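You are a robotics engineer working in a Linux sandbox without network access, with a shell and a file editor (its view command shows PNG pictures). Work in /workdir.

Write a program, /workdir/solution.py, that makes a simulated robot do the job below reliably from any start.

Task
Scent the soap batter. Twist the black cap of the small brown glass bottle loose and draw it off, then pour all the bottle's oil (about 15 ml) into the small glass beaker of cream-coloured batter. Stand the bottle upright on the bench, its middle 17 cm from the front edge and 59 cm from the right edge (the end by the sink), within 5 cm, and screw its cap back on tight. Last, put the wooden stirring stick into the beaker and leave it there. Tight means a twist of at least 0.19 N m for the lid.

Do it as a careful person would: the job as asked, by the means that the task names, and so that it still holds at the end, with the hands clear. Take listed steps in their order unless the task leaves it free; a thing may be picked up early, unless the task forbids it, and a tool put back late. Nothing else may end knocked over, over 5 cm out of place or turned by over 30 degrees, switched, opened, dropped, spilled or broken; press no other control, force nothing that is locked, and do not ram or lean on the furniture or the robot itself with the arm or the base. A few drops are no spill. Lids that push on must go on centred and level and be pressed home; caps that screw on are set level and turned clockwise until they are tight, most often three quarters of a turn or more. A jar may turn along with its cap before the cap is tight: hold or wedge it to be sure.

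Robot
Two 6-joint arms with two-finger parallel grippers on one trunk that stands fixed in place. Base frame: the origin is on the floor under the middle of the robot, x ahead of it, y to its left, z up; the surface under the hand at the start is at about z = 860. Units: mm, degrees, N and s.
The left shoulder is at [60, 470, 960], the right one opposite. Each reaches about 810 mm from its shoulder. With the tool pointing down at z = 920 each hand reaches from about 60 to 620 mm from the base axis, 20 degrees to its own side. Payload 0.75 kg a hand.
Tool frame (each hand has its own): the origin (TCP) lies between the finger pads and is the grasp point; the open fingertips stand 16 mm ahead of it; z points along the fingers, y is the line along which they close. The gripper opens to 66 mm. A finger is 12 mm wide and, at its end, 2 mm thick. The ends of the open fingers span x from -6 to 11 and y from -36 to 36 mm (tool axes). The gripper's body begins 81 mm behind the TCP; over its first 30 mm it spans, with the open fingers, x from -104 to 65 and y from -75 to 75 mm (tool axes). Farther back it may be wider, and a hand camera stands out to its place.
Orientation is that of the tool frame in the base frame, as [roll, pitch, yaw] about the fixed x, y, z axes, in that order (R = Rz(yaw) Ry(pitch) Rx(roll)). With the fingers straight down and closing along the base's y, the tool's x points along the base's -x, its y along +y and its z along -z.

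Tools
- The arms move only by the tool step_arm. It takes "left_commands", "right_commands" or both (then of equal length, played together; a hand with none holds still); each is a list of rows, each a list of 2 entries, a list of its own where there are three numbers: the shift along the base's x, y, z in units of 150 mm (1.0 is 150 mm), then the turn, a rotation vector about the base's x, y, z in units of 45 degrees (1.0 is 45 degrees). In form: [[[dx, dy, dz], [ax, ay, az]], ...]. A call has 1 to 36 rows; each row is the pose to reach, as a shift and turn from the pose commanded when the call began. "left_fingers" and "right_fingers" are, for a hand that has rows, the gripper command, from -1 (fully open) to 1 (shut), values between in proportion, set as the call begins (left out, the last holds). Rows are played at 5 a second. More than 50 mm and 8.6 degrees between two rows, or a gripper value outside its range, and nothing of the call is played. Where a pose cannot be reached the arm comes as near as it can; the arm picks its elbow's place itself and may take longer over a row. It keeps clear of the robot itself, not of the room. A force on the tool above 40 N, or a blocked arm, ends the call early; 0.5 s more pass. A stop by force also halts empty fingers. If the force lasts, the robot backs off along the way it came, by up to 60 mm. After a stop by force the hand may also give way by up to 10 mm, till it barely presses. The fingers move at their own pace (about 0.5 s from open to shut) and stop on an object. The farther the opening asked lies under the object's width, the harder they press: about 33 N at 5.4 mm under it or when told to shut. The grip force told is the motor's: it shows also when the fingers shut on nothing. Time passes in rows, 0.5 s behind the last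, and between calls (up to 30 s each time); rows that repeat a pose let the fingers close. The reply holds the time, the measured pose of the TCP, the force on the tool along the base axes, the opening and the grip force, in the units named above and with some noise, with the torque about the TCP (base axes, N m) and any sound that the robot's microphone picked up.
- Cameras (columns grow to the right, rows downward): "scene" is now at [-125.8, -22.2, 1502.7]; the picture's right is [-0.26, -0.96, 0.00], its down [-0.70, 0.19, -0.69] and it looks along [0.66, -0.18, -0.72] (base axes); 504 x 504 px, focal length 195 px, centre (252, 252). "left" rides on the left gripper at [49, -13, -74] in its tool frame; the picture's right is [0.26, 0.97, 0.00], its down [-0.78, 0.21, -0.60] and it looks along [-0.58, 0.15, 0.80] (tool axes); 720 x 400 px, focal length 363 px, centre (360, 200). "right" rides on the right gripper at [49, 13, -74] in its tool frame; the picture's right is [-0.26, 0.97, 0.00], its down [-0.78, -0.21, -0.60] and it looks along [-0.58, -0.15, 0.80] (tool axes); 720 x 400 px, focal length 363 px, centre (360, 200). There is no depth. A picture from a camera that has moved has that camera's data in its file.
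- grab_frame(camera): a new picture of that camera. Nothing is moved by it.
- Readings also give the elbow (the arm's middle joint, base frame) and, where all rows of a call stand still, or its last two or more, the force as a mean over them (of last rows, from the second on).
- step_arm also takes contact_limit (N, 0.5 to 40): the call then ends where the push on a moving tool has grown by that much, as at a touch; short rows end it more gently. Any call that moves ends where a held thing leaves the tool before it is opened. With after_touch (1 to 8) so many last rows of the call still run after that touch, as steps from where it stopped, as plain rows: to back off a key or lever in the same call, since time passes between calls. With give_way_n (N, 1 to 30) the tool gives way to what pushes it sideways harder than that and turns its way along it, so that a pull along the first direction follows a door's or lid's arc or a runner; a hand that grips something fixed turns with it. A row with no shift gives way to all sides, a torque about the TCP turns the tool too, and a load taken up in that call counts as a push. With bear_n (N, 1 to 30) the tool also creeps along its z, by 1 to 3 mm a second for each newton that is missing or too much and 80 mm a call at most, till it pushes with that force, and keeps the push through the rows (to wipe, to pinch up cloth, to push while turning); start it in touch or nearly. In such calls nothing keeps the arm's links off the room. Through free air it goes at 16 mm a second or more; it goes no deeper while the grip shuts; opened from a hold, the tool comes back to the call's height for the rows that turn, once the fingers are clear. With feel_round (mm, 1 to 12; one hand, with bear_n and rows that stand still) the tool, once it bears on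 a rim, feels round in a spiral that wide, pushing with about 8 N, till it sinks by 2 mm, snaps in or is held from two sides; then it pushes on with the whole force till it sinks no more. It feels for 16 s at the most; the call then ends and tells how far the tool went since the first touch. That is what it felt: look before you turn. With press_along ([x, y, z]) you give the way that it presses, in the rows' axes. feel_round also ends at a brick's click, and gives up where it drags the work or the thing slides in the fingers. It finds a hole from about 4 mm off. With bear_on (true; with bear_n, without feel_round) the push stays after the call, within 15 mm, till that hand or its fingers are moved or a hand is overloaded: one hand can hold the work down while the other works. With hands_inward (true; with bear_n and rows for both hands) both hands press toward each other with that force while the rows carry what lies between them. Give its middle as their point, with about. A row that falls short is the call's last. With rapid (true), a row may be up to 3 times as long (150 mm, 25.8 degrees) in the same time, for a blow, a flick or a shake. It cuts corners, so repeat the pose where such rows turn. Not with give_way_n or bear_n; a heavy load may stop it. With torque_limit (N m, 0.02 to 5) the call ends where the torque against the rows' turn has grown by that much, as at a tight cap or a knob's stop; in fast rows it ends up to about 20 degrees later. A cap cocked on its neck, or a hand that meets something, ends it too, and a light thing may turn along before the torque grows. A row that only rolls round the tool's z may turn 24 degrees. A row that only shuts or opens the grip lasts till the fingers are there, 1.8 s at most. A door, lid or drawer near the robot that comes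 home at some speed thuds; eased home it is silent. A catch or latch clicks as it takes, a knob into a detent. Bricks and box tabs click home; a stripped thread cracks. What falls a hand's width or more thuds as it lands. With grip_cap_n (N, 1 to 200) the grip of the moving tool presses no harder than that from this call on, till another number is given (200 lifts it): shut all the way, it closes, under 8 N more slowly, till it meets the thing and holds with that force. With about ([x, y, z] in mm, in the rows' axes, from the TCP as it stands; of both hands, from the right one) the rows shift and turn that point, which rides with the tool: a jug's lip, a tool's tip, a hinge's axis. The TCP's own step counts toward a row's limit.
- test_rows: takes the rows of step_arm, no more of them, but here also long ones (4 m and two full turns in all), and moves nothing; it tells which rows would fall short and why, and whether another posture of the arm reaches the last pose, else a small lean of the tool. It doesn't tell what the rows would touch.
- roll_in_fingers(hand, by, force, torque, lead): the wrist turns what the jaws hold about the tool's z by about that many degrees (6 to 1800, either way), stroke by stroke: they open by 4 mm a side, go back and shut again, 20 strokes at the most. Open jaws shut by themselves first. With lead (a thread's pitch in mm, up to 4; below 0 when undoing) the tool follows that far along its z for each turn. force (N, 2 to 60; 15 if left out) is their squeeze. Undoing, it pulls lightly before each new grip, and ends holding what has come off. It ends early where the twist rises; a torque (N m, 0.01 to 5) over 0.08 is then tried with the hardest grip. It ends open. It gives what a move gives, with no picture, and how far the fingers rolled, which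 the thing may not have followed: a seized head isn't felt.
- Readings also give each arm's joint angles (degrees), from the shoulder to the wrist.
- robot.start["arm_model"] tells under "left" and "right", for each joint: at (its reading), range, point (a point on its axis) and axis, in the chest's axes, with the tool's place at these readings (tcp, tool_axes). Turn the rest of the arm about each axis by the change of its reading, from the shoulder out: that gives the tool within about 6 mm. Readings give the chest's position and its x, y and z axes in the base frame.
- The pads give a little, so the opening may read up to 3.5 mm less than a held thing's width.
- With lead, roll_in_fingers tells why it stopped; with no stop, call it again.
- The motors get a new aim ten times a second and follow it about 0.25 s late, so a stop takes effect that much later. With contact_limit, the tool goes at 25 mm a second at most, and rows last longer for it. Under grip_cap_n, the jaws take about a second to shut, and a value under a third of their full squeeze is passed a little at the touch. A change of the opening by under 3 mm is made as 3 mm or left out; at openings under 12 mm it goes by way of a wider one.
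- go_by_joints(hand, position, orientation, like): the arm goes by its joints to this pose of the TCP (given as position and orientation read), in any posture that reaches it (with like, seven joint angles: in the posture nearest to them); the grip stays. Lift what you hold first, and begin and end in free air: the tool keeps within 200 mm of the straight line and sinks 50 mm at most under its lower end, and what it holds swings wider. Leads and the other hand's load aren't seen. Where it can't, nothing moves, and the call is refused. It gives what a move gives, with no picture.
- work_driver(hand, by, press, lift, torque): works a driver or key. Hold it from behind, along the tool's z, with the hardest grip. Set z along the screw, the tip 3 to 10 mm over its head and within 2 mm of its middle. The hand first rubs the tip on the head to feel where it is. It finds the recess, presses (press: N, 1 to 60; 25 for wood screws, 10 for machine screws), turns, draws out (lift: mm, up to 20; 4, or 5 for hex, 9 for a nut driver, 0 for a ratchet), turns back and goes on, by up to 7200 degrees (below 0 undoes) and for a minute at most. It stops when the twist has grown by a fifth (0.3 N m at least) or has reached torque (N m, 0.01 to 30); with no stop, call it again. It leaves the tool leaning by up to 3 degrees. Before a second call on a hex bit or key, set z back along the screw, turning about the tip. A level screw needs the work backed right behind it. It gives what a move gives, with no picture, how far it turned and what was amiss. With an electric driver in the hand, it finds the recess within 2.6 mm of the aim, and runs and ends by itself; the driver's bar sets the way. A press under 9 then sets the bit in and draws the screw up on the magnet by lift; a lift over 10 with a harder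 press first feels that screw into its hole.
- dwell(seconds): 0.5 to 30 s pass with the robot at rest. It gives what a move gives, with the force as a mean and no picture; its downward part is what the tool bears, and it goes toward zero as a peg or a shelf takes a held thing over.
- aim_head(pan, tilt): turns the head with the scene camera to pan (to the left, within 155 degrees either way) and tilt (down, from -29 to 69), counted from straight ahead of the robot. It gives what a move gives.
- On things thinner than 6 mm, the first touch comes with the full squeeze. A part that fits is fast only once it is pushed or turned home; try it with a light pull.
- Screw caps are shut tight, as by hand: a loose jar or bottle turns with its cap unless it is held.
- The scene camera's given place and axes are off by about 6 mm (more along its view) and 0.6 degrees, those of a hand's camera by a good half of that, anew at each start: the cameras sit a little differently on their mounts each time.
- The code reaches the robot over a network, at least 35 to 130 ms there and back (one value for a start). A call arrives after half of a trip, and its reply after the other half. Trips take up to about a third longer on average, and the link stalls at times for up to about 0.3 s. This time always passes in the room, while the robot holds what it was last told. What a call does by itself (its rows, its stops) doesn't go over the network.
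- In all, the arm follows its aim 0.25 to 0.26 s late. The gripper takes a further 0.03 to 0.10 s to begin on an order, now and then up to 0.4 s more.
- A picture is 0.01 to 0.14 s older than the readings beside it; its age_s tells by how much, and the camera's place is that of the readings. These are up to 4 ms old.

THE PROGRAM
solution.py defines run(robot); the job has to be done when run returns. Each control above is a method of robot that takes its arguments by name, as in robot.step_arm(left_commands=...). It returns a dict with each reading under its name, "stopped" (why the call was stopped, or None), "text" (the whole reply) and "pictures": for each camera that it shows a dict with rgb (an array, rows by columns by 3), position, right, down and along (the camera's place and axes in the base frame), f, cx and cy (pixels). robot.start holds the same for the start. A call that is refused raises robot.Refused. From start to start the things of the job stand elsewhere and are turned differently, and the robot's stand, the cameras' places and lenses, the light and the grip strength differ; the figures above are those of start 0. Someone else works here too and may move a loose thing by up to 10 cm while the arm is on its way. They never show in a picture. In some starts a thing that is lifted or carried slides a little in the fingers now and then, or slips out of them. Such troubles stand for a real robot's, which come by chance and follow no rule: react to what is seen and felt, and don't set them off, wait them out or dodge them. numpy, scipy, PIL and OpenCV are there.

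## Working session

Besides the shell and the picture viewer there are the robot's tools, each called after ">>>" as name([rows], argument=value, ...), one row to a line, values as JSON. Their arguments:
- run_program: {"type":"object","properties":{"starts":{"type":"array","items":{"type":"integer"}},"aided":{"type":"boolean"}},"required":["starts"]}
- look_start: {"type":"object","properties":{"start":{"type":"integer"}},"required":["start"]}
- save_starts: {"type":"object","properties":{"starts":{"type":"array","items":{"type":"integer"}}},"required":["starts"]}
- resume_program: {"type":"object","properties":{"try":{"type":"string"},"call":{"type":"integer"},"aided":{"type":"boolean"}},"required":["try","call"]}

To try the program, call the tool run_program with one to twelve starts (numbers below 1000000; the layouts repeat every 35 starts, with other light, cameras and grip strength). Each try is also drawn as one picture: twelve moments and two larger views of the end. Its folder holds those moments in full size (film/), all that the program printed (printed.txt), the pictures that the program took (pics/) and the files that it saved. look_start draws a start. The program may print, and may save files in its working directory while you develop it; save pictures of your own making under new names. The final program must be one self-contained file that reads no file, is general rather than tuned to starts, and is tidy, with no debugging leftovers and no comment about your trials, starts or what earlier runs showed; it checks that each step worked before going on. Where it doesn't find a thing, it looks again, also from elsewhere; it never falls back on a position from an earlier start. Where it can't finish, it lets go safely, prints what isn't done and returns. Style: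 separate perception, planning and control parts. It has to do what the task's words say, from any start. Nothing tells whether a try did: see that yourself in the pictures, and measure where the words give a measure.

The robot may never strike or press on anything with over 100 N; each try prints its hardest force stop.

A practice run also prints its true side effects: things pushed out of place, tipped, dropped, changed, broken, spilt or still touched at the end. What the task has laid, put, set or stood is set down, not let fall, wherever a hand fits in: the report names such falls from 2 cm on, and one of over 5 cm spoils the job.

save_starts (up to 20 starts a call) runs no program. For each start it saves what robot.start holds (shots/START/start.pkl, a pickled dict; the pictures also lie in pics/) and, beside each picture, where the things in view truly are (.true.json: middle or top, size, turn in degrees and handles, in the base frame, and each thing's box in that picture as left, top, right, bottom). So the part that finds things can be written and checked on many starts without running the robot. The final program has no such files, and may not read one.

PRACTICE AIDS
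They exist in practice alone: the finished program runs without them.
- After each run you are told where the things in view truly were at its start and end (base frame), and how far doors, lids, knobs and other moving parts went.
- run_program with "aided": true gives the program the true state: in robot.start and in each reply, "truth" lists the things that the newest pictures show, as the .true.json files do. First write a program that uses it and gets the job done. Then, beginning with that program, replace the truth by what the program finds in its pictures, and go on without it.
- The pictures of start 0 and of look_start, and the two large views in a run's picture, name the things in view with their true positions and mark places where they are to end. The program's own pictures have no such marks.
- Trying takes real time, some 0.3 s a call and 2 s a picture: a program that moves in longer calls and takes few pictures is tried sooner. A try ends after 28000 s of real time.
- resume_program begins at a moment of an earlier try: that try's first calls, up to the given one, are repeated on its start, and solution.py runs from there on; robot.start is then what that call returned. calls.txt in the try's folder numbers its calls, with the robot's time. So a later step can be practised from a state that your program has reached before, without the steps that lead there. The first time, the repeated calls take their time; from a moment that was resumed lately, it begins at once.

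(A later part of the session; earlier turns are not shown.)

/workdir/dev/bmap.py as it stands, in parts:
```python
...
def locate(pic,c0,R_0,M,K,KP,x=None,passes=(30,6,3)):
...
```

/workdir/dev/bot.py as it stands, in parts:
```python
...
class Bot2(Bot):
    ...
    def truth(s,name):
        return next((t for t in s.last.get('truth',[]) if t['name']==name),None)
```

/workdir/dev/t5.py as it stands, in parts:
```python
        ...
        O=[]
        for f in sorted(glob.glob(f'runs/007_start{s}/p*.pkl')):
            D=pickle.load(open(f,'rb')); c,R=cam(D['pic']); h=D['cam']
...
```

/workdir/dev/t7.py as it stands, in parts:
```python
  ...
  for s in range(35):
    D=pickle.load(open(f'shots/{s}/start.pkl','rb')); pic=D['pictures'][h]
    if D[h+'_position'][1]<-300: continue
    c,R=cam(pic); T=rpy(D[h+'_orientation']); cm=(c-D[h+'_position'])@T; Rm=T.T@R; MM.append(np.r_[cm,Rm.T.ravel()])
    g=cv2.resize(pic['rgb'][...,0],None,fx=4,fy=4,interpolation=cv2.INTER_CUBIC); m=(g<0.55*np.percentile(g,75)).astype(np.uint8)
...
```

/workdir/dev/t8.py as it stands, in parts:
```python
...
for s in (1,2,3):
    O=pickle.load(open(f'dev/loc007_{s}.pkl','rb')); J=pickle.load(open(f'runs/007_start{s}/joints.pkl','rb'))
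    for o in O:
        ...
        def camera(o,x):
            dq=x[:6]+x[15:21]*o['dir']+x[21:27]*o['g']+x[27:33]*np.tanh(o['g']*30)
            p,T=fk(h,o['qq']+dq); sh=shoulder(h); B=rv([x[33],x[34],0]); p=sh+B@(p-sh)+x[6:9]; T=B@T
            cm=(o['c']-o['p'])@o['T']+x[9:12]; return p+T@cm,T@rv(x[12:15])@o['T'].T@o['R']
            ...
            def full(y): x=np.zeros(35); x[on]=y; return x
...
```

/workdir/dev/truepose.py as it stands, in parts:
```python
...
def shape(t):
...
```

```bash
mkdir -p /workdir/src; cd /workdir/src
cat > s0_head.py <<'E'
"""Scent the soap batter: uncap the oil bottle, empty it into the beaker, stand it at its place,
cap it tight and put the stirring stick into the beaker.

Parts: geometry, perception, planning, control, and the job that joins them.
Units are mm, degrees, N and s; places are in the robot's base frame.
"""
from typing import NamedTuple

import cv2
import numpy as np
from scipy.ndimage import map_coordinates
from scipy.optimize import least_squares
from scipy.spatial.transform import Rotation

BENCH_Z = 860.0
UP = np.array([0.0, 0.0, 1.0])


class Trouble(Exception):
    """A step did not work out."""


E
cat > s1_geom.py <<'E'
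# ======================================================================== geometry

def rotation(vector):
    return cv2.Rodrigues(np.radians(np.asarray(vector, float)))[0]


def rotation_vector(matrix):
    return Rotation.from_matrix(matrix).as_rotvec(degrees=True)


def norm(vectors):
    return np.linalg.norm(vectors, axis=-1)


def unit(vectors):
    return vectors / np.maximum(norm(vectors), 1e-9)[..., None]


def level(heading):
    """The level unit vector at a heading."""
    return np.array([np.cos(np.radians(heading)), np.sin(np.radians(heading)), 0.0])


def heading_of(vector):
    return np.degrees(np.arctan2(vector[1], vector[0]))


def angle_between(a, b):
    return np.degrees(np.arccos(np.clip(unit(a) @ unit(b), -1, 1)))


def turn_between(a, b):
    """The shortest rotation vector that takes direction a to direction b."""
    return unit(np.cross(a, b)) * angle_between(a, b)


def wrap(angles):
    return (angles + 180) % 360 - 180


def at_height(point, z):
    return np.array([point[0], point[1], z], float)


class Pose(NamedTuple):
    p: np.ndarray
    R: np.ndarray

    def out(self, points):
        """Points of this frame, told in the outer frame."""
        return np.asarray(points, float) @ self.R.T + self.p

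    def into(self, points):
        """Points of the outer frame, told in this frame."""
        return (np.asarray(points, float) - self.p) @ self.R

    def then(self, inner):
        return Pose(self.out(inner.p), self.R @ inner.R)

    def inverse(self):
        return Pose(-self.p @ self.R, self.R.T)

    def shifted(self, shift):
        return Pose(self.p + shift, self.R)

    def turned(self, vector, about):
        turn = rotation(vector)
        return Pose(about + turn @ (self.p - about), turn @ self.R)

    def step_to(self, other):
        """Shift and rotation vector that lead to the other pose."""
        return other.p - self.p, rotation_vector(other.R @ self.R.T)

    def towards(self, other, share):
        shift, turn = self.step_to(other)
        return Pose(self.p + share * shift, rotation(share * turn) @ self.R)


def attitude(heading, pitch):
    """Tool axes: fingers at a heading and pitched down, closing level, hand camera on top."""
    z = np.cos(np.radians(pitch)) * level(heading) - np.sin(np.radians(pitch)) * UP
    y = level(heading - 90)
    return np.column_stack([np.cross(y, z), y, z])


def placed(axes, tool_point, target):
    """The tool pose with these axes that has a point of the tool at the target."""
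    return Pose(np.asarray(target, float) - axes @ np.asarray(tool_point, float), axes)


class Kinematics:
    """The six moving joints of one arm: waist, shoulder, elbow, forearm roll, wrist, tool roll."""

    UPPER, FORE, HAND = np.hypot(300, 60), 300.0, 200.0
    CRANK = np.degrees(np.arctan2(60, 300))
    FLANGE = np.array([[0, 0, 1], [0, 1, 0], [-1, 0, 0]], float)

    def __init__(self, side):
        self.sign = 1 if side == "right" else -1
        self.shoulder = np.array([60.0, -470.0 * self.sign, 960.0])

    def chain(self, q):
        """Elbow, wrist and tool pose."""
        waist = rotation([0, 0, self.sign * q[0]])
        elbow = self.shoulder + waist @ rotation([0, q[1] + self.CRANK, 0])[:, 2] * self.UPPER
        fore = waist @ rotation([0, q[1] + q[2] - 90, 0])
        wrist = elbow + fore[:, 0] * self.FORE
        hand = (fore @ rotation([self.sign * q[3], 0, 0]) @ rotation([0, q[4], 0])
                @ rotation([self.sign * q[5], 0, 0]))
        return elbow, wrist, Pose(wrist + hand[:, 0] * self.HAND, hand @ self.FLANGE)

    def forward(self, q):
        return self.chain(q)[2]

    def inverse(self, pose):
        """Joint angles with the elbow up and the wrist bent forward; None beyond reach."""
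        span = pose.p - pose.R[:, 2] * self.HAND - self.shoulder
        length = norm(span)
        if not 100 < length < self.UPPER + self.FORE:
            return None

        def corner(near, far):
            return np.degrees(np.arccos((near ** 2 + length ** 2 - far ** 2) / (2 * near * length)))

        heading, rise = heading_of(span), np.degrees(np.arcsin(span[2] / length))
        shoulder = 90 - rise - corner(self.UPPER, self.FORE) - self.CRANK
        dip = corner(self.FORE, self.UPPER) - rise
        m = (rotation([0, 0, heading]) @ rotation([0, dip, 0])).T @ pose.R @ self.FLANGE.T
        first, bend, last = np.degrees([np.arctan2(m[1, 0], -m[2, 0]), np.arccos(np.clip(m[0, 0], -1, 1)),
                                        np.arctan2(m[0, 1], m[0, 2])])
        return np.array([self.sign * heading, shoulder, dip + 90 - shoulder,
                         self.sign * first, bend, self.sign * last])


E
cat > s2_calib.py <<'E'
# ======================================================================== perception: cameras

class Camera(NamedTuple):
    pose: Pose
    focal: float
    centre: np.ndarray

    @staticmethod
    def of(picture):
        axes = np.column_stack([picture["right"], picture["down"], picture["along"]])
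        pose = Pose(np.array(picture["position"], float), Rotation.from_matrix(axes).as_matrix())
        return Camera(pose, picture["f"], np.array([picture["cx"], picture["cy"]]) - 0.5)

    def at(self, pose):
        return self._replace(pose=pose)

    def project(self, points):
        local = self.pose.into(points)
        return local[..., :2] / np.maximum(local[..., 2:], 1) * self.focal + self.centre

    def rays(self, pixels):
        flat = (np.asarray(pixels, float) - self.centre) / self.focal
        return np.concatenate([flat, np.ones_like(flat[..., :1])], -1) @ self.pose.R.T

    def on_level(self, pixels, z):
        rays = self.rays(pixels)
        return self.pose.p + rays * (z - self.pose.p[2]) / np.minimum(rays[..., 2:], -1e-3)


def sample(image, pixels):
    """Interpolated values of an image at an array of pixels."""
    where = [pixels[..., 1], pixels[..., 0]]
    if image.ndim == 2:
        return map_coordinates(image, where, order=1, mode="nearest")
    return np.stack([sample(image[..., k], pixels) for k in range(image.shape[2])], -1)


def blur(image, sigma):
    return cv2.GaussianBlur(image, (0, 0), sigma)


def shrink(mask, margin):
    return cv2.erode(mask.astype(np.uint8), np.ones((2 * margin + 1,) * 2), borderValue=0) > 0


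class View:
    """A hand camera's picture with the joint readings beside it."""

    def __init__(self, side, picture, joints):
        self.side, self.joints = side, joints
        self.rgb = np.asarray(picture["rgb"], np.float32)
        self.log = np.log(self.rgb + 4)
        self.grey = self.log.mean(2)
        self.camera = Camera.of(picture)
        self.tool = None
        self.ties = 0
        smooth = cv2.medianBlur(cv2.medianBlur(self.grey, 5), 5)
        bright = smooth > np.percentile(smooth, 75) - 0.6
        warm = blur(self.log[..., 0] - self.log[..., 2], 2) > 0.12
        even = cv2.morphologyEx(smooth, cv2.MORPH_GRADIENT, np.ones((3, 3))) < 0.07
        self.bare = shrink(bright & warm & even, 4)

    def holds(self, pixels, margin=2):
        size = np.array(self.grey.shape[::-1])
        return ((pixels >= margin) & (pixels <= size - 1 - margin)).all(-1)


class BenchTexture:
    """The scratches and stains of the bench top, seen from above at 1 mm a cell."""

    ORIGIN, SHAPE, PATCH = np.array([150.0, -560.0]), (620, 1060), 12
    GRID = np.dstack([*(np.indices(SHAPE) + ORIGIN[:, None, None]), np.full(SHAPE, BENCH_Z)])

    def __init__(self, view):
        self.camera = view.camera
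        pixels = view.camera.project(self.GRID).astype(np.float32)
        self.mask = cv2.remap(view.bare.astype(np.uint8), pixels, None, cv2.INTER_NEAREST) > 0
        weight = self.mask.astype(np.float32)
        flat = cv2.remap(blur(view.log[..., 1:].mean(2), 0.7), pixels, None, cv2.INTER_LINEAR) * weight
        fine, coarse = (blur(flat, s) / (blur(weight, s) + 1e-6) for s in (0.8, 4))
        self.detail = np.clip((fine - coarse) * weight, -0.06, 0.06)

    def pixels(self, cells):
        return self.camera.project(np.c_[cells + self.ORIGIN, np.full(len(cells), BENCH_Z)])

    def match(self, other, reach):
        """Pixels of the two pictures that show the same marks, no more than reach mm apart."""
        half = self.PATCH
        common = shrink(self.mask, half - 2) & shrink(other.mask, half - 3)
        marks = cv2.goodFeaturesToTrack(self.detail, 150, 0.01, 9, mask=common.astype(np.uint8), blockSize=13)
        if marks is None:
            return None
        ours, theirs = np.pad(self.detail, half), np.pad(other.detail, half + reach)
        here, there = [], []
        for j, i in marks[:, 0].astype(int):
            size = 2 * half + 1
            score = cv2.matchTemplate(theirs[i:i + size + 2 * reach, j:j + size + 2 * reach],
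                                      ours[i:i + size, j:j + size], cv2.TM_CCOEFF_NORMED)
            a, b = np.unravel_index(score.argmax(), score.shape)
            if score[a, b] > 0.55 and 0 < a < 2 * reach and 0 < b < 2 * reach:
                peak = [a + parabola_peak(score[a - 1:a + 2, b]), b + parabola_peak(score[a, b - 1:b + 2])]
                here.append([i, j])
                there.append(np.array([i, j]) + peak - reach)
        if len(here) < 8:
            return None
        here, there = np.float32(here), np.float32(there)
        fit, agree = cv2.estimateAffine2D(here, there, ransacReprojThreshold=min(1 + reach / 12, 3), maxIters=4000)
        if fit is None or agree.sum() < 8 or np.abs(fit[:, :2] - np.eye(2)).max() > 0.25:
            return None
        agree = agree[:, 0] > 0
        return self.pixels(here[agree]), other.pixels(there[agree])


def parabola_peak(values):
    return 0.5 * (values[0] - values[2]) / min(values[0] - 2 * values[1] + values[2], -1e-9)


def slopes(function, x, step=1e-3):
    """The value of a vector function and its Jacobian."""
    value = function(x)
    return value, np.column_stack([(function(x + step * e) - value) / step for e in np.eye(len(x))])


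def nudged(pose, change):
    return Pose(pose.p + change[:3], rotation(change[3:]) @ pose.R)


# Outlines of the open fingertips in the tool's x and z: the finger beside the camera, then the other.
FINGER_OUTLINES = ([(17.0, -5.4), (9.6, 15.3), (-1.3, 15.6), (-4.0, -1.5)],
                   [(15.0, -3.7), (8.6, 16.5), (-1.5, 16.5), (-5.1, -1.3)])
BETWEEN_TIPS = np.array([4.0, 0.0, 12.0])


def see_fingertips(views, mount):
    """Where the point between the open fingertips lies in the frame of the hand's camera."""
    brightest = np.max([view.grey - np.percentile(view.grey, 75) for view in views], axis=0)
    dark = (blur(np.exp(brightest), 0.6) < 0.55).astype(np.uint8)
    distance = cv2.distanceTransform(1 - dark, cv2.DIST_L2, 5) - cv2.distanceTransform(dark, cv2.DIST_L2, 5)
    points = []
    for outline, y in zip(FINGER_OUTLINES, np.sign(mount.p[1]) * np.array([33, -33])):
        corners = np.insert(np.array(outline), 1, y, axis=1)
        points += [np.linspace(a, b, 12)[1:-1] for a, b in zip(corners, corners[1:])]
    points, distance = np.concatenate(points), blur(distance, 1)

    def misses(shift):
        return sample(distance, views[0].camera.at(mount.shifted(shift)).project(points))

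    fits = [least_squares(misses, start, loss="soft_l1") for start in np.r_[[np.zeros(3)], 5 * np.eye(3), -5 * np.eye(3)]]
    best = min(fits, key=lambda fit: fit.cost)
    if np.median(np.abs(best.fun)) > 1.5 or norm(best.x) > 20:
        return None
    return mount.shifted(best.x).into(BETWEEN_TIPS)


class ArmModel:
    """Links an arm's readings to where its tool and camera truly are.

    errors: six joint offsets, a shift of the shoulder, a shift and a turn of the camera on its mount.
    local: further joint offsets (play and flex), as the arm's newest picture shows them.
    """

    SPREAD = np.array([0.8, 0.8, 0.8, 3, 2.5, 3, 5, 5, 5, 4, 4, 4, 0.4, 0.4, 0.4])
    LOCAL_SPREAD = np.array([0.06, 0.1, 0.12, 0.15, 0.15, 0.25])

    def __init__(self, side, nominal_mount):
        self.kinematics, self.nominal_mount = Kinematics(side), nominal_mount
        self.errors, self.local = np.zeros(15), np.zeros(6)
        self.fingertips = None

    def mount(self, errors):
        return nudged(self.nominal_mount, errors[9:])

    def tool_with(self, joints, errors, local):
        return self.kinematics.forward(joints + errors[:6] + local).shifted(errors[6:9])

    def tool(self, joints):
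        return self.tool_with(joints, self.errors, self.local)

    def joints(self, pose):
        """The readings at which the tool is at a pose; None beyond reach."""
        q = self.kinematics.inverse(pose.shifted(-self.errors[6:9]))
        return None if q is None else q - self.errors[:6] - self.local


class Survey:
    """Finds the errors of both arms from bench marks that their pictures have in common."""

    def __init__(self, models):
        self.models = models
        self.views, self.locals, self.ties = [], [], []

    def add(self, view):
        """Takes a picture in, and gives it the true poses of its camera and tool."""
        self.views.append(view)
        self.locals.append(np.zeros(6))
        self._place_views()
        self._tie(len(self.views) - 1, (35, 4))
        self.models[view.side].local = self.locals[-1]
        return view

    def refine(self):
        """Matches all pictures anew, now that their poses are nearly known."""
        for index in range(1, len(self.views)):
            self._tie(index, (4,) if self.views[index].ties else (35, 4))

    def _tie(self, index, reaches):
        view = self.views[index]
        partners = self._partners(index)
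        for reach in reaches:
            texture = BenchTexture(view)
            self.ties = [tie for tie in self.ties if tie[1] != index]
            for other in partners:
                pairs = BenchTexture(self.views[other]).match(texture, reach)
                if pairs is not None:
                    self.ties.append((other, index, *pairs))
            view.ties = sum(len(tie[2]) for tie in self.ties if tie[1] == index)
            self._adjust()

    def _partners(self, index):
        """The earlier pictures that share most of the bench with this one, some from either hand."""
        points = BenchTexture.GRID[::10, ::10].reshape(-1, 3)

        def covered(view):
            pixels = view.camera.project(points)
            return view.holds(pixels) & (sample(view.bare.astype(np.float32), pixels) > 0.5)

        own = covered(self.views[index])
        shared = [(covered(view) & own).sum() for view in self.views[:index]]
        ranked = [k for k in np.argsort(shared)[::-1] if shared[k] > 25]
        return [k for side in self.models for k in [k for k in ranked if self.views[k].side == side][:2]]

    def _place_views(self):
        for view, local in zip(self.views, self.locals):
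            model = self.models[view.side]
            view.tool = model.tool_with(view.joints, model.errors, local)
            view.camera = view.camera.at(view.tool.then(model.mount(model.errors)))

    def _adjust(self):
        """Least squares over the errors of both arms and of each picture."""
        first = {side: 15 * k for k, side in enumerate(self.models)}
        columns = [np.r_[first[view.side] + np.arange(15), 30 + 6 * k + np.arange(6)]
                   for k, view in enumerate(self.views)]
        spread = np.r_[np.tile(ArmModel.SPREAD, 2), np.tile(ArmModel.LOCAL_SPREAD, len(self.views))]
        x = np.concatenate([model.errors for model in self.models.values()] + self.locals)
        for _ in range(12):
            normal, gradient = np.diag(spread ** -2.0), x / spread ** 2
            for where, value, jacobian in self._equations(x, columns, first):
                lifted = np.zeros((len(value), len(x)))
                np.add.at(lifted.T, where, jacobian.T)
                used = np.unique(where)
                normal[np.ix_(used, used)] += lifted[:, used].T @ lifted[:, used]
                gradient[used] += lifted[:, used].T @ value
            step = np.linalg.solve(normal, gradient)
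            x -= step
            for side, model in self.models.items():
                model.errors = x[first[side]:first[side] + 15].copy()
            self.locals = list(x[30:].reshape(-1, 6).copy())
            self._place_views()
            if np.abs(step / spread).max() < 0.02:
                break

    def _equations(self, x, columns, first):
        """Yields the columns, weighted misses and their Jacobian for each thing that was seen."""
        moves = [self._camera_slopes(view, x[where]) for view, where in zip(self.views, columns)]
        for a, b, pixels_a, pixels_b in self.ties:
            one, two = self.views[a].camera, self.views[b].camera

            def misses(change):
                marks = one.at(nudged(one.pose, change[:6])).on_level(pixels_a, BENCH_Z)
                return (two.at(nudged(two.pose, change[6:])).project(marks) - pixels_b).ravel()

            value, jacobian = slopes(misses, np.zeros(12))
            scale = max(0.5, 2 * np.median(np.abs(value)))
            weight = 1 / np.sqrt(1 + (value / scale) ** 2) / 0.5
            jacobian = np.c_[jacobian[:, :6] @ moves[a], jacobian[:, 6:] @ moves[b]]
            yield np.r_[columns[a], columns[b]], value * weight, jacobian * weight[:, None]
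        for side, model in self.models.items():
            if model.fingertips is not None:
                where = first[side] + np.arange(15)
                yield where, *slopes(lambda e: (model.mount(e).into(BETWEEN_TIPS) - model.fingertips) / 0.3, x[where])

    def _camera_slopes(self, view, x):
        model = self.models[view.side]

        def offset(y):
            pose = model.tool_with(view.joints, y[:15], y[15:]).then(model.mount(y[:15]))
            turn = pose.R @ view.camera.pose.R.T
            return np.r_[pose.p, np.degrees([turn[2, 1], turn[0, 2], turn[1, 0]])]

        return slopes(offset, x)[1]


E
cat > ../dev/t9.py <<'E'
import sys,time,glob,pickle
exec(open('src/s0_head.py').read()+open('src/s1_geom.py').read()+open('src/s2_calib.py').read())
np.set_printoptions(precision=2,suppress=True,linewidth=170)
def rep(D,h): return Pose(np.array(D[h+'_position']),Rotation.from_euler('xyz',D[h+'_orientation'],degrees=True).as_matrix())
for s in (1,2,3):
    Ds=[pickle.load(open(f,'rb')) for f in sorted(glob.glob(f'runs/007_start{s}/p*.pkl'))]; O=pickle.load(open(f'dev/loc007_{s}.pkl','rb'))
    S=pickle.load(open(f'shots/{s}/start.pkl','rb'))
    models={h:ArmModel(h,rep(S,h).inverse().then(Camera.of(S['pictures'][h]).pose)) for h in ('left','right')}
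    sv=Survey(models); t=time.time()
    for D in Ds:
        h=D['cam']; v=sv.add(View(h,D['pic'],models[h].kinematics.inverse(rep(D,h))))
    print([v.ties for v in sv.views],time.time()-t)
    for h in models:
        print(h,models[h].errors); m=models[h]
        m.fingertips=see_fingertips([v for v in sv.views if v.side==h][:6],m.nominal_mount); print('  tips',m.fingertips,m.mount(m.errors).into(BETWEEN_TIPS))
    sv.refine(); print([v.ties for v in sv.views],time.time()-t)
    for h in models:
        print(h,models[h].errors)
        E=np.array([np.r_[v.camera.on_level([360,100],860)-v.camera.at(Pose(o['c']+o['x'][:3],rotation(o['x'][3:])@o['R'])).on_level([360,100],860),v.camera.pose.p-o['c']-o['x'][:3],rotation_vector(v.camera.pose.R@(rotation(o['x'][3:])@o['R']).T)] for v,o in zip(sv.views,O) if v.side==h and len(o['u'])>25])
        print('   mean',E.mean(0),'sd',E.std(0))
E
cd ..; python3 dev/t9.py
```

```text
[0, 0, 56, 122, 48, 105, 133, 147, 46, 111, 62, 108, 111, 122, 287, 157, 275, 277, 235, 383, 300, 191, 9, 46, 79, 51, 365, 190, 196, 191, 145, 276, 145] 76.2402765750885
left [ 0.    0.29 -0.48 -0.75  2.16 -0.5  -1.62  2.94  2.18  2.26 -3.1  -0.98  0.19 -0.43  0.03]
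  tips [  3.61 -12.57  97.65] [  3.6  -12.6   98.67]
right [-0.67 -0.11  0.06  3.42  1.16  1.82  1.63 -2.94  2.17 -3.8  -1.61  1.09 -0.16  0.18  0.04]
  tips [ -0.74 -16.02  92.73] [ -0.79 -16.58  93.05]
[0, 8, 54, 115, 43, 129, 136, 148, 44, 105, 60, 106, 122, 113, 304, 151, 276, 322, 239, 397, 298, 189, 8, 53, 76, 55, 366, 193, 190, 184, 132, 267, 145] 129.32781863212585
left [-0.01  0.25 -0.49 -0.72  2.17 -0.48 -1.65  2.92  2.58  1.8  -3.05 -0.23  0.16 -0.42  0.04]
   mean [-6.07  3.79  0.   -6.52  3.5   1.29 -0.07  0.    0.37] sd [0.91 0.56 0.   0.67 0.43 0.24 0.06 0.13 0.03]
right [-0.7  -0.1   0.1   3.43  1.1   1.79  1.65 -2.92  2.86 -3.9  -1.57  1.49 -0.14  0.22  0.04]
   mean [-4.44  3.57  0.   -4.71  2.7   2.08 -0.1   0.02  0.37] sd [0.81 1.02 0.   0.63 0.77 0.41 0.08 0.13 0.04]
[0, 0, 11, 37, 26, 38, 46, 19, 0, 34, 53, 45, 106, 180, 207, 170, 243, 200, 88, 191, 169, 25, 14, 33, 42, 214, 99, 124, 92, 86, 192, 139] 89.37052512168884
left [ 0.9   0.36 -0.12 -4.79  0.9   0.42 -1.4  -3.02 -1.74  4.97  1.11 -3.63 -0.15 -0.19 -0.03]
  tips [ -1.81 -11.85  98.51] [ -1.43 -13.09 101.54]
right [ 0.31  0.08 -0.09 -0.44  0.02 -0.02  1.4   3.02  1.12 -0.3  -5.4  -4.34 -0.07  0.08  0.04]
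  tips [  4.07 -17.4   98.23] [  4.11 -17.71  98.68]
[0, 0, 11, 42, 32, 52, 42, 20, 0, 35, 52, 53, 111, 175, 224, 175, 246, 207, 94, 187, 171, 24, 12, 34, 42, 229, 101, 128, 82, 99, 180, 147] 110.80758690834045
left [ 0.93  0.48 -0.07 -4.61  0.41  0.37 -1.58 -2.21  2.44  3.51  1.5  -0.82 -0.23  0.25 -0.02]
   mean [-0.03  3.38  0.    0.23  3.2   0.96 -0.    0.12  0.17] sd [0.56 0.22 0.   1.16 1.14 0.38 0.18 0.19 0.11]
right [ 0.26  0.02 -0.01 -0.45 -0.01  0.02  1.58  2.21  1.3  -0.48 -5.3  -3.89 -0.06  0.09  0.04]
   mean [ 0.93  3.47  0.    0.45  3.01  0.65 -0.03 -0.07  0.19] sd [0.3  0.27 0.   0.73 0.42 0.31 0.08 0.12 0.03]
[0, 0, 17, 30, 105, 54, 83, 139, 117, 76, 113, 129, 113, 136, 186, 228, 171, 245, 187, 333, 171, 20, 17, 26, 37, 238, 295, 163, 205, 203, 212, 185] 29.003162622451782
left [ 0.48  0.52 -0.14 -3.26  0.95  0.29 -0.53 -1.64  0.55 -5.73  2.36  4.48  0.01  0.39 -0.01]
  tips [  0.77 -15.1   89.32] [  0.39 -16.03  88.89]
right [ 0.26 -0.02  0.07  0.44 -1.45 -4.48  0.53  1.65 -1.25 -0.88 -1.94 -0.89 -0.04 -0.08 -0.06]
  tips [  0.89 -14.9   95.74] [  0.78 -15.65  96.27]
[0, 0, 15, 27, 116, 54, 126, 140, 116, 77, 119, 128, 126, 158, 175, 238, 166, 250, 196, 334, 174, 19, 22, 28, 35, 223, 301, 177, 216, 208, 216, 169] 47.66006302833557
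left [ 0.42  0.54 -0.11 -3.32  0.91  0.25 -0.39 -1.44  1.3  -5.18  2.01  4.56  0.07  0.44 -0.04]
   mean [ 0.44  3.93  0.    0.65  3.6  -0.49 -0.11  0.01  0.49] sd [0.85 0.5  0.   0.38 0.96 0.3  0.12 0.06 0.01]
right [ 0.26 -0.02  0.1   0.47 -1.5  -4.52  0.39  1.45 -0.09 -0.9  -2.06 -0.14 -0.04 -0.06 -0.05]
   mean [ 1.95  4.79  0.    2.83  4.02  0.   -0.08 -0.    0.49] sd [1.23 0.52 0.   1.05 0.88 0.53 0.13 0.08 0.02]
```

```bash
cd /workdir; sed -i 's/^for s in (1,2,3):/for s in eval(sys.argv[1]):/' dev/t9.py; OPENBLAS_NUM_THREADS=1 python3 -m cProfile -s tottime dev/t9.py "[2]" | head -32 | cut -c1-170
```

```text
[0, 0, 11, 37, 26, 38, 46, 19, 0, 34, 53, 45, 106, 180, 207, 170, 243, 200, 88, 191, 169, 25, 14, 33, 42, 214, 99, 124, 92, 86, 192, 139] 38.49978852272034
left [ 0.9   0.36 -0.12 -4.79  0.9   0.42 -1.4  -3.02 -1.74  4.97  1.11 -3.63 -0.15 -0.19 -0.03]
  tips [ -1.81 -11.85  98.51] [ -1.43 -13.09 101.54]
right [ 0.31  0.08 -0.09 -0.44  0.02 -0.02  1.4   3.02  1.12 -0.3  -5.4  -4.34 -0.07  0.08  0.04]
  tips [  4.07 -17.4   98.23] [  4.11 -17.71  98.68]
[0, 0, 11, 42, 32, 52, 42, 20, 0, 35, 52, 53, 111, 175, 224, 175, 246, 207, 94, 187, 171, 24, 12, 34, 42, 229, 101, 128, 82, 99, 180, 147] 63.952800273895264
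left [ 0.93  0.48 -0.07 -4.61  0.41  0.37 -1.58 -2.21  2.44  3.51  1.5  -0.82 -0.23  0.25 -0.02]
   mean [-0.03  3.38  0.    0.23  3.2   0.96 -0.    0.12  0.17] sd [0.56 0.22 0.   1.16 1.14 0.38 0.18 0.19 0.11]
right [ 0.26  0.02 -0.01 -0.45 -0.01  0.02  1.58  2.21  1.3  -0.48 -5.3  -3.89 -0.06  0.09  0.04]
   mean [ 0.93  3.47  0.    0.45  3.01  0.65 -0.03 -0.07  0.19] sd [0.3  0.27 0.   0.73 0.42 0.31 0.08 0.12 0.03]
         23672300 function calls (23655172 primitive calls) in 64.139 seconds

   Ordered by: internal time

   ncalls  tottime  percall  cumtime  percall filename:lineno(function)
  1787868    9.918    0.000    9.918    0.000 {Rodrigues}
   254903    6.242    0.000   10.403    0.000 <string>:173(project)
    34333    4.960    0.000    4.960    0.000 {matchTemplate}
   257947    4.104    0.000    4.167    0.000 <string>:75(into)
   182918    3.902    0.000   12.873    0.000 <string>:124(chain)
     2086    3.568    0.002    3.568    0.002 {GaussianBlur}
   690256    2.493    0.000    7.261    0.000 <string>:280(nudged)
  1787868    2.313    0.000   13.194    0.000 <string>:25(rotation)
      313    1.970    0.006    1.970    0.006 {goodFeaturesToTrack}
   216009    1.937    0.000    2.650    0.000 _index_tricks_impl.py:344(__getitem__)
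    44958    1.834    0.000    1.834    0.000 {method 'reduce' of 'numpy.ufunc' objects}
   252188    1.713    0.000    2.476    0.000 <string>:177(rays)
    27516    1.256    0.000   33.772    0.001 <string>:274(slopes)
   252188    1.179    0.000    3.655    0.000 <string>:181(on_level)
  2490784    1.162    0.000    1.162    0.000 {built-in method numpy.asarray}
      820    0.942    0.001    0.942    0.001 {remap}
   174460    0.898    0.000   18.686    0.000 <string>:441(offset)
```

```bash
cd /workdir; python3 - <<'E'
s=open('src/s2_calib.py').read()
a=s.index('    def _adjust(self):'); b=s.index('    def _camera_slopes')
s=s[:a]+'''    def _adjust(self):
        """Robust least squares over the errors of both arms and of each picture."""
        spread = np.r_[np.tile(ArmModel.SPREAD, 2), np.tile(ArmModel.LOCAL_SPREAD, len(self.views))]
        x = np.concatenate([model.errors for model in self.models.values()] + self.locals)
        for _ in range(5):
            misses, jacobian = self._linearise(x)
            step, weight = np.zeros(len(x)), np.ones(len(misses))
            for _ in range(4):
                weighted = jacobian.T * weight
                step = -np.linalg.solve(weighted @ jacobian + np.diag(spread ** -2.0), weighted @ misses + x / spread ** 2)
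                weight = 1 / (1 + (misses + jacobian @ step) ** 2 / 2)
            x = x + step
            for k, model in enumerate(self.models.values()):
                model.errors = x[15 * k:15 * k + 15]
            self.locals = list(x[30:].reshape(-1, 6))
            self._place_views()
            if np.abs(step).max() < 0.7:
                break

    def _linearise(self, x):
        """The misses of all that was seen, in units of their noise, and their Jacobian."""
        arm_columns = {side: 15 * k + np.arange(15) for k, side in enumerate(self.models)}
        moves = np.zeros((len(self.views), 6, len(x)))
        for k, view in enumerate(self.views):
            columns = np.r_[arm_columns[view.side], 30 + 6 * k + np.arange(6)]
            moves[k][:, columns] = self._camera_slopes(view, x[columns])
        parts = [(np.zeros(0), np.zeros((0, len(x))))]
        for a, b, pixels_a, pixels_b in self.ties:
            one, two = self.views[a].camera, self.views[b].camera

            def transfer(change):
                marks = one.at(nudged(one.pose, change[:6])).on_level(pixels_a, BENCH_Z)
                return (two.at(nudged(two.pose, change[6:])).project(marks) - pixels_b).ravel() / 0.5

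            misses, jacobian = slopes(transfer, np.zeros(12))
            parts.append((misses, jacobian @ np.r_[moves[a], moves[b]]))
        for side, model in self.models.items():
            if model.fingertips is not None:
                misses, jacobian = slopes(lambda e: (model.mount(e).into(BETWEEN_TIPS) - model.fingertips) / 0.3, model.errors)
                parts.append((misses, jacobian @ np.eye(len(x))[arm_columns[side]]))
        return [np.concatenate(part) for part in zip(*parts)]

'''+s[b:]
a=s.index('    GRID = np.dstack'); b=s.index('        fine, coarse =')
s=s[:a]+'''
    def __init__(self, view):
        self.camera = camera = view.camera
        lens = np.array([[camera.focal, 0, camera.centre[0]], [0, camera.focal, camera.centre[1]], [0, 0, 1]])
        plane = np.column_stack([[0, 1, 0], [1, 0, 0], at_height(self.ORIGIN, BENCH_Z) - camera.pose.p])
        homography = lens @ camera.pose.R.T @ plane

        def from_above(image):
            return cv2.warpPerspective(image, homography, self.SHAPE[::-1], flags=cv2.INTER_LINEAR | cv2.WARP_INVERSE_MAP)

        rows, columns = np.ogrid[:self.SHAPE[0], :self.SHAPE[1]]
        ahead = homography[2, 0] * columns + homography[2, 1] * rows + homography[2, 2] > 40
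        self.mask = ahead & (from_above(view.bare.astype(np.float32)) > 0.99)
        weight = self.mask.astype(np.float32)
        flat = from_above(blur(view.log[..., 1:].mean(2), 0.7)) * weight
'''+s[b:]
s=s.replace('''        points = BenchTexture.GRID[::10, ::10].reshape(-1, 3)

        def covered(view):
            pixels = view.camera.project(points)
            return view.holds(pixels) & (sample(view.bare.astype(np.float32), pixels) > 0.5)

        own = covered(self.views[index])
        shared = [(covered(view) & own).sum() for view in self.views[:index]]
        ranked = [k for k in np.argsort(shared)[::-1] if shared[k] > 25]
''','''        shared = [(texture.mask & self.textures[index].mask).sum() for texture in self.textures[:index]]
        ranked = [k for k in np.argsort(shared)[::-1] if shared[k] > 2500]
''')
s=s.replace('''        partners = self._partners(index)
        for reach in reaches:
            texture = BenchTexture(view)
            self.ties = [tie for tie in self.ties if tie[1] != index]
            for other in partners:
                pairs = BenchTexture(self.views[other]).match(texture, reach)
''','''        for reach in reaches:
            texture = self._texture(index)
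            self.ties = [tie for tie in self.ties if tie[1] != index]
            for other in self._partners(index):
                pairs = self._texture(other).match(texture, reach)
''')
s=s.replace('''    def _partners(self''','''    def _texture(self, index):
        """A picture's bench texture, drawn anew if its camera has been placed elsewhere since."""
        shift, turn = self.textures[index].camera.pose.step_to(self.views[index].camera.pose)
        if norm(shift) + 5 * norm(turn) > 0.7:
            self.textures[index] = BenchTexture(self.views[index])
        return self.textures[index]

    def _partners(self''')
s=s.replace("self.views, self.locals, self.ties = [], [], []","self.views, self.textures, self.locals, self.ties = [], [], [], []")
s=s.replace('''        self._place_views()
        self._tie(len''','''        self._place_views()
        self.textures.append(BenchTexture(view))
        self._tie(len''')
open('src/s2_calib.py','w').write(s)
E
python3 -m cProfile -s tottime dev/t9.py "[2]" | head -22 | cut -c1-170
```

```text
[0, 0, 14, 30, 26, 41, 44, 24, 0, 31, 49, 47, 99, 173, 208, 162, 244, 193, 92, 186, 150, 12, 12, 32, 39, 213, 87, 113, 74, 100, 192, 152] 16.213555812835693
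left [ 0.95  0.42 -0.04 -4.54  0.59  0.45 -1.46 -2.07  1.96  3.39  0.62 -0.56 -0.19  0.13 -0.02]
  tips [ -1.81 -11.85  98.51] [ -0.73 -11.86  98.3 ]
right [ 0.33  0.13  0.03 -0.5  -0.08  0.13  1.46  2.07  0.74 -0.11 -5.22 -5.36 -0.11  0.08  0.05]
  tips [  4.07 -17.4   98.23] [  3.93 -18.12  99.64]
[0, 0, 13, 35, 33, 47, 44, 21, 0, 29, 47, 56, 93, 162, 217, 169, 236, 173, 82, 178, 156, 21, 12, 28, 37, 201, 83, 109, 75, 85, 175, 144] 27.28108239173889
left [ 0.94  0.42  0.18 -4.58  0.27  0.39 -1.44 -1.9   3.41  3.59  1.49 -0.77 -0.18  0.2  -0.01]
   mean [-0.41  3.63  0.    0.01  3.77  1.08 -0.05  0.17  0.13] sd [0.45 0.18 0.   1.2  1.09 0.33 0.17 0.19 0.15]
right [ 0.33  0.07  0.02 -0.49 -0.06  0.05  1.44  1.91  2.08 -0.57 -5.36 -3.97 -0.12  0.12  0.04]
   mean [ 0.59  3.71  0.   -0.07  3.25  1.01 -0.06 -0.08  0.21] sd [0.36 0.37 0.   0.84 0.5  0.32 0.08 0.15 0.04]
         7570698 function calls (7553568 primitive calls) in 27.640 seconds

   Ordered by: internal time

   ncalls  tottime  percall  cumtime  percall filename:lineno(function)
    33597    4.679    0.000    4.679    0.000 {matchTemplate}
   566061    3.031    0.000    3.031    0.000 {Rodrigues}
      307    2.546    0.008    2.546    0.008 {goodFeaturesToTrack}
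       97    2.063    0.021   13.238    0.136 <string>:401(_adjust)
     1081    1.728    0.002    1.728    0.002 {GaussianBlur}
    58327    1.266    0.000    4.048    0.000 <string>:124(chain)
     7574    1.154    0.000    1.154    0.000 {method 'reduce' of 'numpy.ufunc' objects}
```

```bash
cd /workdir/src
cat > s5_control.py <<'E'
# ======================================================================== control

class Link:
    """The robot's calls, and its newest readings."""

    def __init__(self, robot):
        self.robot, self.readings = robot, dict(robot.start)

    def call(self, name, **arguments):
        reply = getattr(self.robot, name)(**arguments)
        self.readings.update(reply)
        return reply


class Arm:
    """Moves one arm to true poses, making up for the sag and friction of its soft joints."""

    FULL_OPENING = 66.0

    def __init__(self, link, side):
        self.link, self.side = link, side
        mount = self._reported().inverse().then(Camera.of(link.readings["pictures"][side]).pose)
        self.model = ArmModel(side, mount)
        self.kinematics = self.model.kinematics
        self.order = self._reported()
        self.trim = np.zeros((2, 6))

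    def reading(self, name):
        return self.link.readings[f"{self.side}_{name}"]

    def _reported(self):
        axes = Rotation.from_euler("xyz", self.reading("orientation"), degrees=True).as_matrix()
        return Pose(np.array(self.reading("position"), float), axes)

    @property
    def joints(self):
        return self.kinematics.inverse(self._reported())

    @property
    def pose(self):
        return self.model.tool(self.joints)

    @property
    def opening(self):
        return self.reading("grip_width")

    def picture(self):
        reply = self.link.call("grab_frame", camera=self.side)
        return View(self.side, reply["pictures"][self.side], self.joints)

    def fix_order(self):
        """Makes the commanded pose known, by going to the present pose. For free air only."""
        self.order = self.kinematics.forward(self._order_for(self.joints, np.zeros(6)))
        angles = Rotation.from_matrix(self.order.R).as_euler("xyz", degrees=True)
        self.link.call("go_by_joints", hand=self.side, position=self.order.p.tolist(),
                       orientation=angles.tolist(), like=self.reading("joint angles"))

    def _order_for(self, q, sense):
        """The command that brings the joints to q while they move in the given senses (0: at rest)."""
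        elbow, wrist, tool = self.kinematics.chain(q)
        outward = level(self.kinematics.sign * q[0])
        load = (wrist + tool.p) / 2
        at_shoulder, at_elbow = (load - self.kinematics.shoulder) @ outward / 1000, (load - elbow) @ outward / 1000
        sag = np.array([0, 2.7 * at_shoulder, 1.3 * at_elbow, 0, 0, 0])
        friction = np.array([0.2, 0.3 + 1.9 * at_shoulder, 0.62, 0.27, 0.33, 0.28])
        return q - sag + sense * friction + (self.trim[0] * (1 - sense) + self.trim[1] * (1 + sense)) / 2

    def _play(self, orders, **options):
        """Plays commanded poses as rows. Returns why they were stopped, or None."""
        poses, last = [], self.order
        for order in orders:
            shift, turn = last.step_to(order)
            parts = int(max(norm(shift) / 45, norm(turn) / 8)) + 1
            poses += [last.towards(order, (k + 1) / parts) for k in range(parts)]
            last = order
        for start in range(0, len(poses), 36):
            part = poses[start:start + 36]
            rows = [[(shift / 150).tolist(), (turn / 45).tolist()] for shift, turn in map(self.order.step_to, part)]
            stopped = self.link.call("step_arm", **{f"{self.side}_commands": rows}, **options)["stopped"]
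            self.order = self._reported() if stopped else part[-1]
            if stopped:
                return stopped
        return None

    def follow(self, path, learn=0.0, **options):
        """Leads the joints along a path and leaves them at rest at its end."""
        anchor, sense, orders = self.joints, np.zeros(6), []
        for q in path:
            moving = np.abs(q - anchor) > 0.04
            sense, anchor = np.where(moving, np.sign(q - anchor), sense), np.where(moving, q, anchor)
            orders.append(self._order_for(q, sense))
        orders += [orders[-1], self._order_for(path[-1], np.zeros(6))]
        stopped = self._play([self.kinematics.forward(q) for q in orders], **options)
        if not stopped:
            lag = np.clip(path[-1] - self.joints, -0.6, 0.6)
            self.trim += learn * lag * np.array([sense < 0, sense > 0])
        return stopped

    def _joints_at(self, pose):
        q = self.model.joints(pose)
        if q is None:
            raise Trouble(f"a place is beyond the {self.side} arm's reach")
        return q

    def _shares(self, pose, speed):
        """Eased shares of the way to a pose, one for each row."""
        shift, turn = self.pose.step_to(pose)
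        rows = int(max(norm(shift), 5 * norm(turn)) / (speed / 5)) + 2
        return (1 - np.cos(np.linspace(0, np.pi, rows + 1)[1:])) / 2

    def swing(self, pose, speed=130, **options):
        """Goes to a pose with all joints turning evenly."""
        start, end = self.joints, self._joints_at(pose)
        return self.follow([start + share * (end - start) for share in self._shares(pose, speed)], **options)

    def line(self, pose, speed=80, **options):
        """Goes to a pose in a straight line."""
        start = self.pose
        return self.follow([self._joints_at(start.towards(pose, share)) for share in self._shares(pose, speed)], **options)

    def settle(self, pose, tolerance=0.8, tries=4):
        """Corrects the arm till it is at a nearby pose."""
        for _ in range(tries):
            shift, turn = self.pose.step_to(pose)
            if max(norm(shift), 1.5 * norm(turn)) < tolerance or self.line(pose, 40, learn=0.7):
                break

    def grip(self, opening, force=200):
        """Sets the fingers; on a thing they stop and hold it with no more than the force."""
        command = float(np.clip(1 - 2 * opening / self.FULL_OPENING, -1, 1))
        self._play([self.order] * 3, grip_cap_n=force, **{f"{self.side}_fingers": command})
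        return self.opening


E
cat > ../dev/harness.py <<'E'
import pickle,time,sys
np.set_printoptions(precision=1,suppress=True,linewidth=190)
class Dev:
    def __init__(s,robot):
        s.link=Link(robot); s.L,s.R=Arm(s.link,'left'),Arm(s.link,'right'); s.arms={'left':s.L,'right':s.R}
        s.sv=Survey({h:a.model for h,a in s.arms.items()}); s.n=0; s.G=None; s.truth={}
        s.start=dict(robot.start); s.calls=0; orig=s.link.call
        def call(name,**a):
            r=orig(name,**a); s.calls+=1
            for t in r.get('truth',[]): s.truth[t['name']]=t
            extra=[l for l in r['text'].split('\n') if l and not l.startswith(('left_','right_','time_s','chest','head','left joints','right joints'))]
            if name!='grab_frame' and (extra or r['stopped']): print('   TEXT',s.calls,name,r['stopped'],extra)
            return r
        s.link.call=call
        for t in robot.start.get('truth',[]): s.truth[t['name']]=t
    def look(s,a,tag='',add=True):
        v=a.picture(); s.n+=1
        if add: s.sv.add(v)
        else: v.tool=a.pose; v.camera=v.camera.at(v.tool.then(a.model.mount(a.model.errors)))
        pickle.dump(dict(side=v.side,rgb=v.rgb.astype(np.uint8),cam=(*v.camera.pose,v.camera.focal,v.camera.centre),tool=tuple(v.tool),joints=v.joints,opening=a.opening,truth=dict(s.truth),G=None if s.G is None else tuple(s.G),ties=v.ties,tag=tag),open(f'v{s.n:03d}_{a.side[0]}_{tag}.pkl','wb'))
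        cv2.imwrite(f'v{s.n:03d}_{a.side[0]}_{tag}.png',v.rgb[...,::-1].astype(np.uint8))
        return v
    def gauge(s):
        "G: true frame -> survey frame, by the dev map"
        sys.path.insert(0,'/workdir/dev'); import bmap
        M,K,KP=pickle.load(open('/workdir/dev/map.pkl','rb')); off=bmap.offset(s.truth.values()); A=[];B=[]
        for v in s.sv.views[1::3]:
            pic=dict(rgb=v.rgb,f=v.camera.focal,cx=360,cy=200)
            x,idx,u=bmap.locate(pic,v.camera.pose.p-off,v.camera.pose.R,M,K,KP,passes=(25,4))
            if len(idx)>15: A.append(KP[idx]+off[:2]); B.append(v.camera.on_level(u,860)[:,:2])
        A,B=np.concatenate(A),np.concatenate(B); a,b=A-A.mean(0),B-B.mean(0)
        th=np.degrees(np.arctan2((a[:,0]*b[:,1]-a[:,1]*b[:,0]).sum(),(a*b).sum())); R=rotation([0,0,th])
        s.G=Pose(np.r_[B.mean(0),0]-R@np.r_[A.mean(0),0],R); r=s.G.out(np.c_[A,A[:,0]*0])[:,:2]-B
        print('gauge',th.round(2),s.G.out([350,100,0])-[350,100,0],'rms',r.std().round(2),'scale',np.sqrt((b**2).sum()/(a**2).sum()).round(4))
    def at(s,name): return s.G.out(s.truth[name]['centre'])
    def st(s,a,tag,target=None):
        e='' if target is None else 'err %s %s'%target.step_to(a.pose)
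        print(f"{s.calls:3d} {tag:7s} t={s.link.readings['time_s']} {a.side[0]} p={a.pose.p} {e} F={a.reading('contact_force')} T={a.reading('ft_torque')} w={a.opening} ff={a.reading('finger_force')}")
    def tr(s,*names):
        for n in names or ('oil dropper bottle','lid'):
            t=s.truth[n]; print('     ',n[:8],s.G.out(t['centre']),{k:v for k,v in t.items() if k not in('name','centre','size')})
    def save(s,name):
        pickle.dump(dict(G=tuple(s.G),arms={h:(a.model.errors,a.model.local,a.model.fingertips,a.trim,tuple(a.order)) for h,a in s.arms.items()},calls=s.calls,truth=s.truth,mounts={h:tuple(a.model.nominal_mount) for h,a in s.arms.items()},
            views=[(v.side,v.rgb.astype(np.uint8),v.joints) for v in s.sv.views],locals=s.sv.locals,ties=s.sv.ties),open(name+'.state','wb')); print('saved',name,'at call',s.calls)
def resume(robot,path):
    S=pickle.load(open(path,'rb')); pic=dict(position=[0,0,0],right=[1,0,0],down=[0,1,0],along=[0,0,1],f=363,cx=360,cy=200)
    robot.start['pictures']={h:pic for h in('left','right')}
    d=Dev(robot); d.G=Pose(*S['G']); d.calls=S['calls']; d.truth={**S['truth'],**d.truth}; d.n=100
    for h,a in d.arms.items():
        a.model.errors,a.model.local,a.model.fingertips,a.trim,o=S['arms'][h]; a.order=Pose(*o); a.model.nominal_mount=Pose(*S['mounts'][h])
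    d.sv.views=[View(h,dict(pic,rgb=rgb),q) for h,rgb,q in S['views']]; d.sv.locals=S['locals']; d.sv.ties=S['ties']; d.sv._place_views(); d.sv.textures=[BenchTexture(v) for v in d.sv.views]
    return d
def viewing(axes,mount,target,distance):
    return placed(axes,mount.out(unit(np.array([0,-.3,1]))*distance),target)
def survey(d):
    L,R=d.L,d.R
    for a in(L,R): a.fix_order()
    R.swing(Pose(np.array([300,-330,1130.]),attitude(180,90)))
    c=np.array([350,90,860.])
    for hd,pitch,dist in((180,90,300),(120,100,280),(70,80,260),(35,90,250),(0,105,270)):
        t=viewing(attitude(hd,pitch),L.model.nominal_mount,c,dist); L.swing(t); v=d.look(L,'s'); print(L.joints,t.p,v.ties)
    L.swing(Pose(np.array([300,330,1130.]),attitude(35,90)))
    for hd,pitch,roll,dist in((180,90,0,300),(100,90,0,280),(35,60,0,270),(20,40,25,270),(45,30,-20,250)):
        t=viewing(attitude(hd,pitch)@rotation([0,0,roll]),R.model.nominal_mount,c,dist); R.swing(t); v=d.look(R,'s'); print(R.joints,t.p,v.ties)
    for a in(L,R): a.model.fingertips=see_fingertips([v for v in d.sv.views if v.side==a.side],a.model.nominal_mount)
    d.sv.refine()
    for a in(L,R): print(a.side,a.model.errors,a.model.fingertips)
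    print([v.ties for v in d.sv.views]); d.gauge()
E
cd ..; cat > dev/t10.py <<'E'
exec(open('src/s0_head.py').read()+open('src/s1_geom.py').read()+open('src/s2_calib.py').read()+open('src/s5_control.py').read()+open('dev/harness.py').read())
S=pickle.load(open('shots/0/start.pkl','rb'))
class Rb: start=S
d=Dev(Rb); c=np.array([350,90,860.])
for a in (d.L,d.R): print(a.joints,a.reading('joint angles'),a.model.nominal_mount.p)
print(attitude(180,90))
def show(a,t): print(a.side,t.p,a.model.joints(t),t.then(a.model.nominal_mount).p)
for hd,pitch,dist in((180,90,300),(120,100,280),(70,80,260),(35,90,250),(0,105,270)): show(d.L,viewing(attitude(hd,pitch),d.L.model.nominal_mount,c,dist))
for hd,pitch,roll,dist in((180,90,0,300),(100,90,0,280),(35,60,0,270),(20,40,25,270),(45,30,-20,250)): show(d.R,viewing(attitude(hd,pitch)@rotation([0,0,roll]),d.R.model.nominal_mount,c,dist))
show(d.L,Pose(np.array([300,330,1130.]),attitude(35,90)));show(d.R,Pose(np.array([300,-330,1130.]),attitude(180,90)))
show(d.L,Pose(np.array([330,140,943.]),attitude(35,90)));show(d.R,Pose(np.array([330,140,897.]),attitude(35,35)))
E
python3 dev/t10.py
```

```text
[ 59.7  13.8  51.6  -0.1 115.3  59.5] [59.7, 13.9, 0.0, 51.7, 0.0, 115.2, 59.5] [ 48.5 -13.1 -73.3]
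[ 60.6  30.4  24.5   0.  125.7  60.6] [60.6, 30.3, 0.0, 24.7, 0.0, 125.5, 60.5] [ 48.8  12.3 -73.5]
[[-1.  0. -0.]
 [ 0.  1.  0.]
 [ 0.  0. -1.]]
left [ 299.6   77.3 1068.8] [58.6 21.2 59.1  0.  99.7 58.6] [ 251.2   64.2 1142.1]
left [ 302.5  150.4 1039.5] [52.1  1.4 92.8  1.4 75.9 -8.1] [ 260.9  196.2 1103.3]
left [ 343.7   99.6 1035. ] [ 56.   26.5  57.7  -8.2 101.6 -55.2] [ 343.4  137.  1115.6]
left [ 373.   116.3 1021.8] [ 48.5  23.   65.3  -0.   91.7 -96.5] [ 405.1  154.8 1095.1]
left [ 435.8  100.1 1023.9] None [ 501.6  113.2 1082.2]
right [ 299.9  104.  1068.6] None [ 251.1  116.3 1142. ]
right [ 354.5  135.  1049.7] None [ 358.1  185.2 1123.2]
right [ 311.2   48.9 1036.3] [  69.9   27.5   60.3  -18.    67.8 -141.9] [ 322.8   42.1 1124.3]
right [ 248.6   24.  1000.2] [ 84.2  19.9  88.1 -53.6  59.  -66.9] [ 230.2  -16.4 1077.3]
right [261.7   5.1 971. ] [ 77.3  10.9 114.1 -91.3  27.6 -91. ] [ 230.7  -18.5 1051.1]
left [ 300.  330. 1130.] [  30.3  -14.1   91.7   -0.   102.4 -114.7] [ 332.2  368.5 1203.3]
right [ 300. -330. 1130.] [ 30.3 -14.1  91.7   0.  102.4  30.3] [ 251.2 -317.7 1203.5]
left [330. 140. 943.] [ 50.7  15.9  91.4  -0.   72.7 -94.3] [ 362.2  178.5 1016.3]
right [330. 140. 897.] [ 75.3  45.7  66.9 -61.3  37.1 -98.6] [310.7 111.5 979.1]
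```

```bash
cd /workdir; python3 - <<'E'
s=open('dev/harness.py').read()
s=s.replace("(35,90,250),(0,105,270))","(35,90,250),(10,78,270))")
s=s.replace("""    for hd,pitch,roll,dist in((180,90,0,300),(100,90,0,280),(35,60,0,270),(20,40,25,270),(45,30,-20,250)):
        t=viewing(attitude(hd,pitch)@rotation([0,0,roll]),R.model.nominal_mount,c,dist)""","""    for hd,pitch,roll,dist,y in((180,90,0,300,-60),(110,85,0,280,-60),(40,60,0,270,20),(20,40,25,270,90),(45,30,-20,250,90)):
        t=viewing(attitude(hd,pitch)@rotation([0,0,roll]),R.model.nominal_mount,np.array([350,y,860.]),dist)""")
open('dev/harness.py','w').write(s)
E
cat > dev/mk.sh <<'E'
#!/bin/bash
cd /workdir; cat src/s0_head.py src/s1_geom.py src/s2_calib.py $(ls src/s3*.py src/s4*.py 2>/dev/null) src/s5_control.py dev/harness.py "$@" > solution.py; python3 -m py_compile solution.py
E
chmod +x dev/mk.sh
cat > dev/x1.py <<'E'
HOLD=np.array([4.,0,8])
def run(robot):
    d=Dev(robot); L,R=d.L,d.R; survey(d); d.save('survey')
    b=d.at('oil dropper bottle'); ax=attitude(35,36); g=placed(ax,HOLD,at_height(b,860+30))
    pre=g.shifted(-70*ax[:,2]); R.swing(pre.shifted([0,0,20])); d.st(R,'pre',pre.shifted([0,0,20])); R.settle(pre); d.st(R,'pre',pre); print(d.look(R,'pre').ties); R.settle(pre); d.st(R,'pre',pre)
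    R.line(g,60); d.st(R,'in',g); R.settle(g); d.st(R,'in',g); print(d.look(R,'in').ties); d.st(R,'in',g); d.tr()
    R.grip(0); d.st(R,'shut',g); print(d.look(R,'shut').ties); d.tr(); print(R.trim*10)
    top=placed(attitude(35,90),[1.5,0,0],at_height(d.at('lid'),943)); up=top.shifted([0,0,70])
    L.swing(up.shifted([0,0,40])); L.line(up); d.st(L,'up',up); L.settle(up); d.st(L,'up',up); print(d.look(L,'up').ties); L.settle(up); d.st(L,'up',up)
    d.save('above')
    for dz in (30,0):
      for yaw in (-60,-40,-20,0,20,40,60):
        t=top.shifted([0,0,dz]).turned([0,0,yaw],top.p); sh,tn=L.pose.step_to(t)
        print(dz,yaw,robot.test_rows(left_commands=[[list(sh/150),list(tn/45)]])['text'][:300])
    L.line(top,40); d.st(L,'down',top); L.settle(top); d.st(L,'down',top); print(d.look(L,'down').ties); d.look(R,'down'); d.look(L,'x',False); d.tr(); print(L.trim*10)
    robot.grab_frame(camera='scene'); d.calls+=15; d.save('down')
E
dev/mk.sh dev/x1.py
```

```text
(no output)
```

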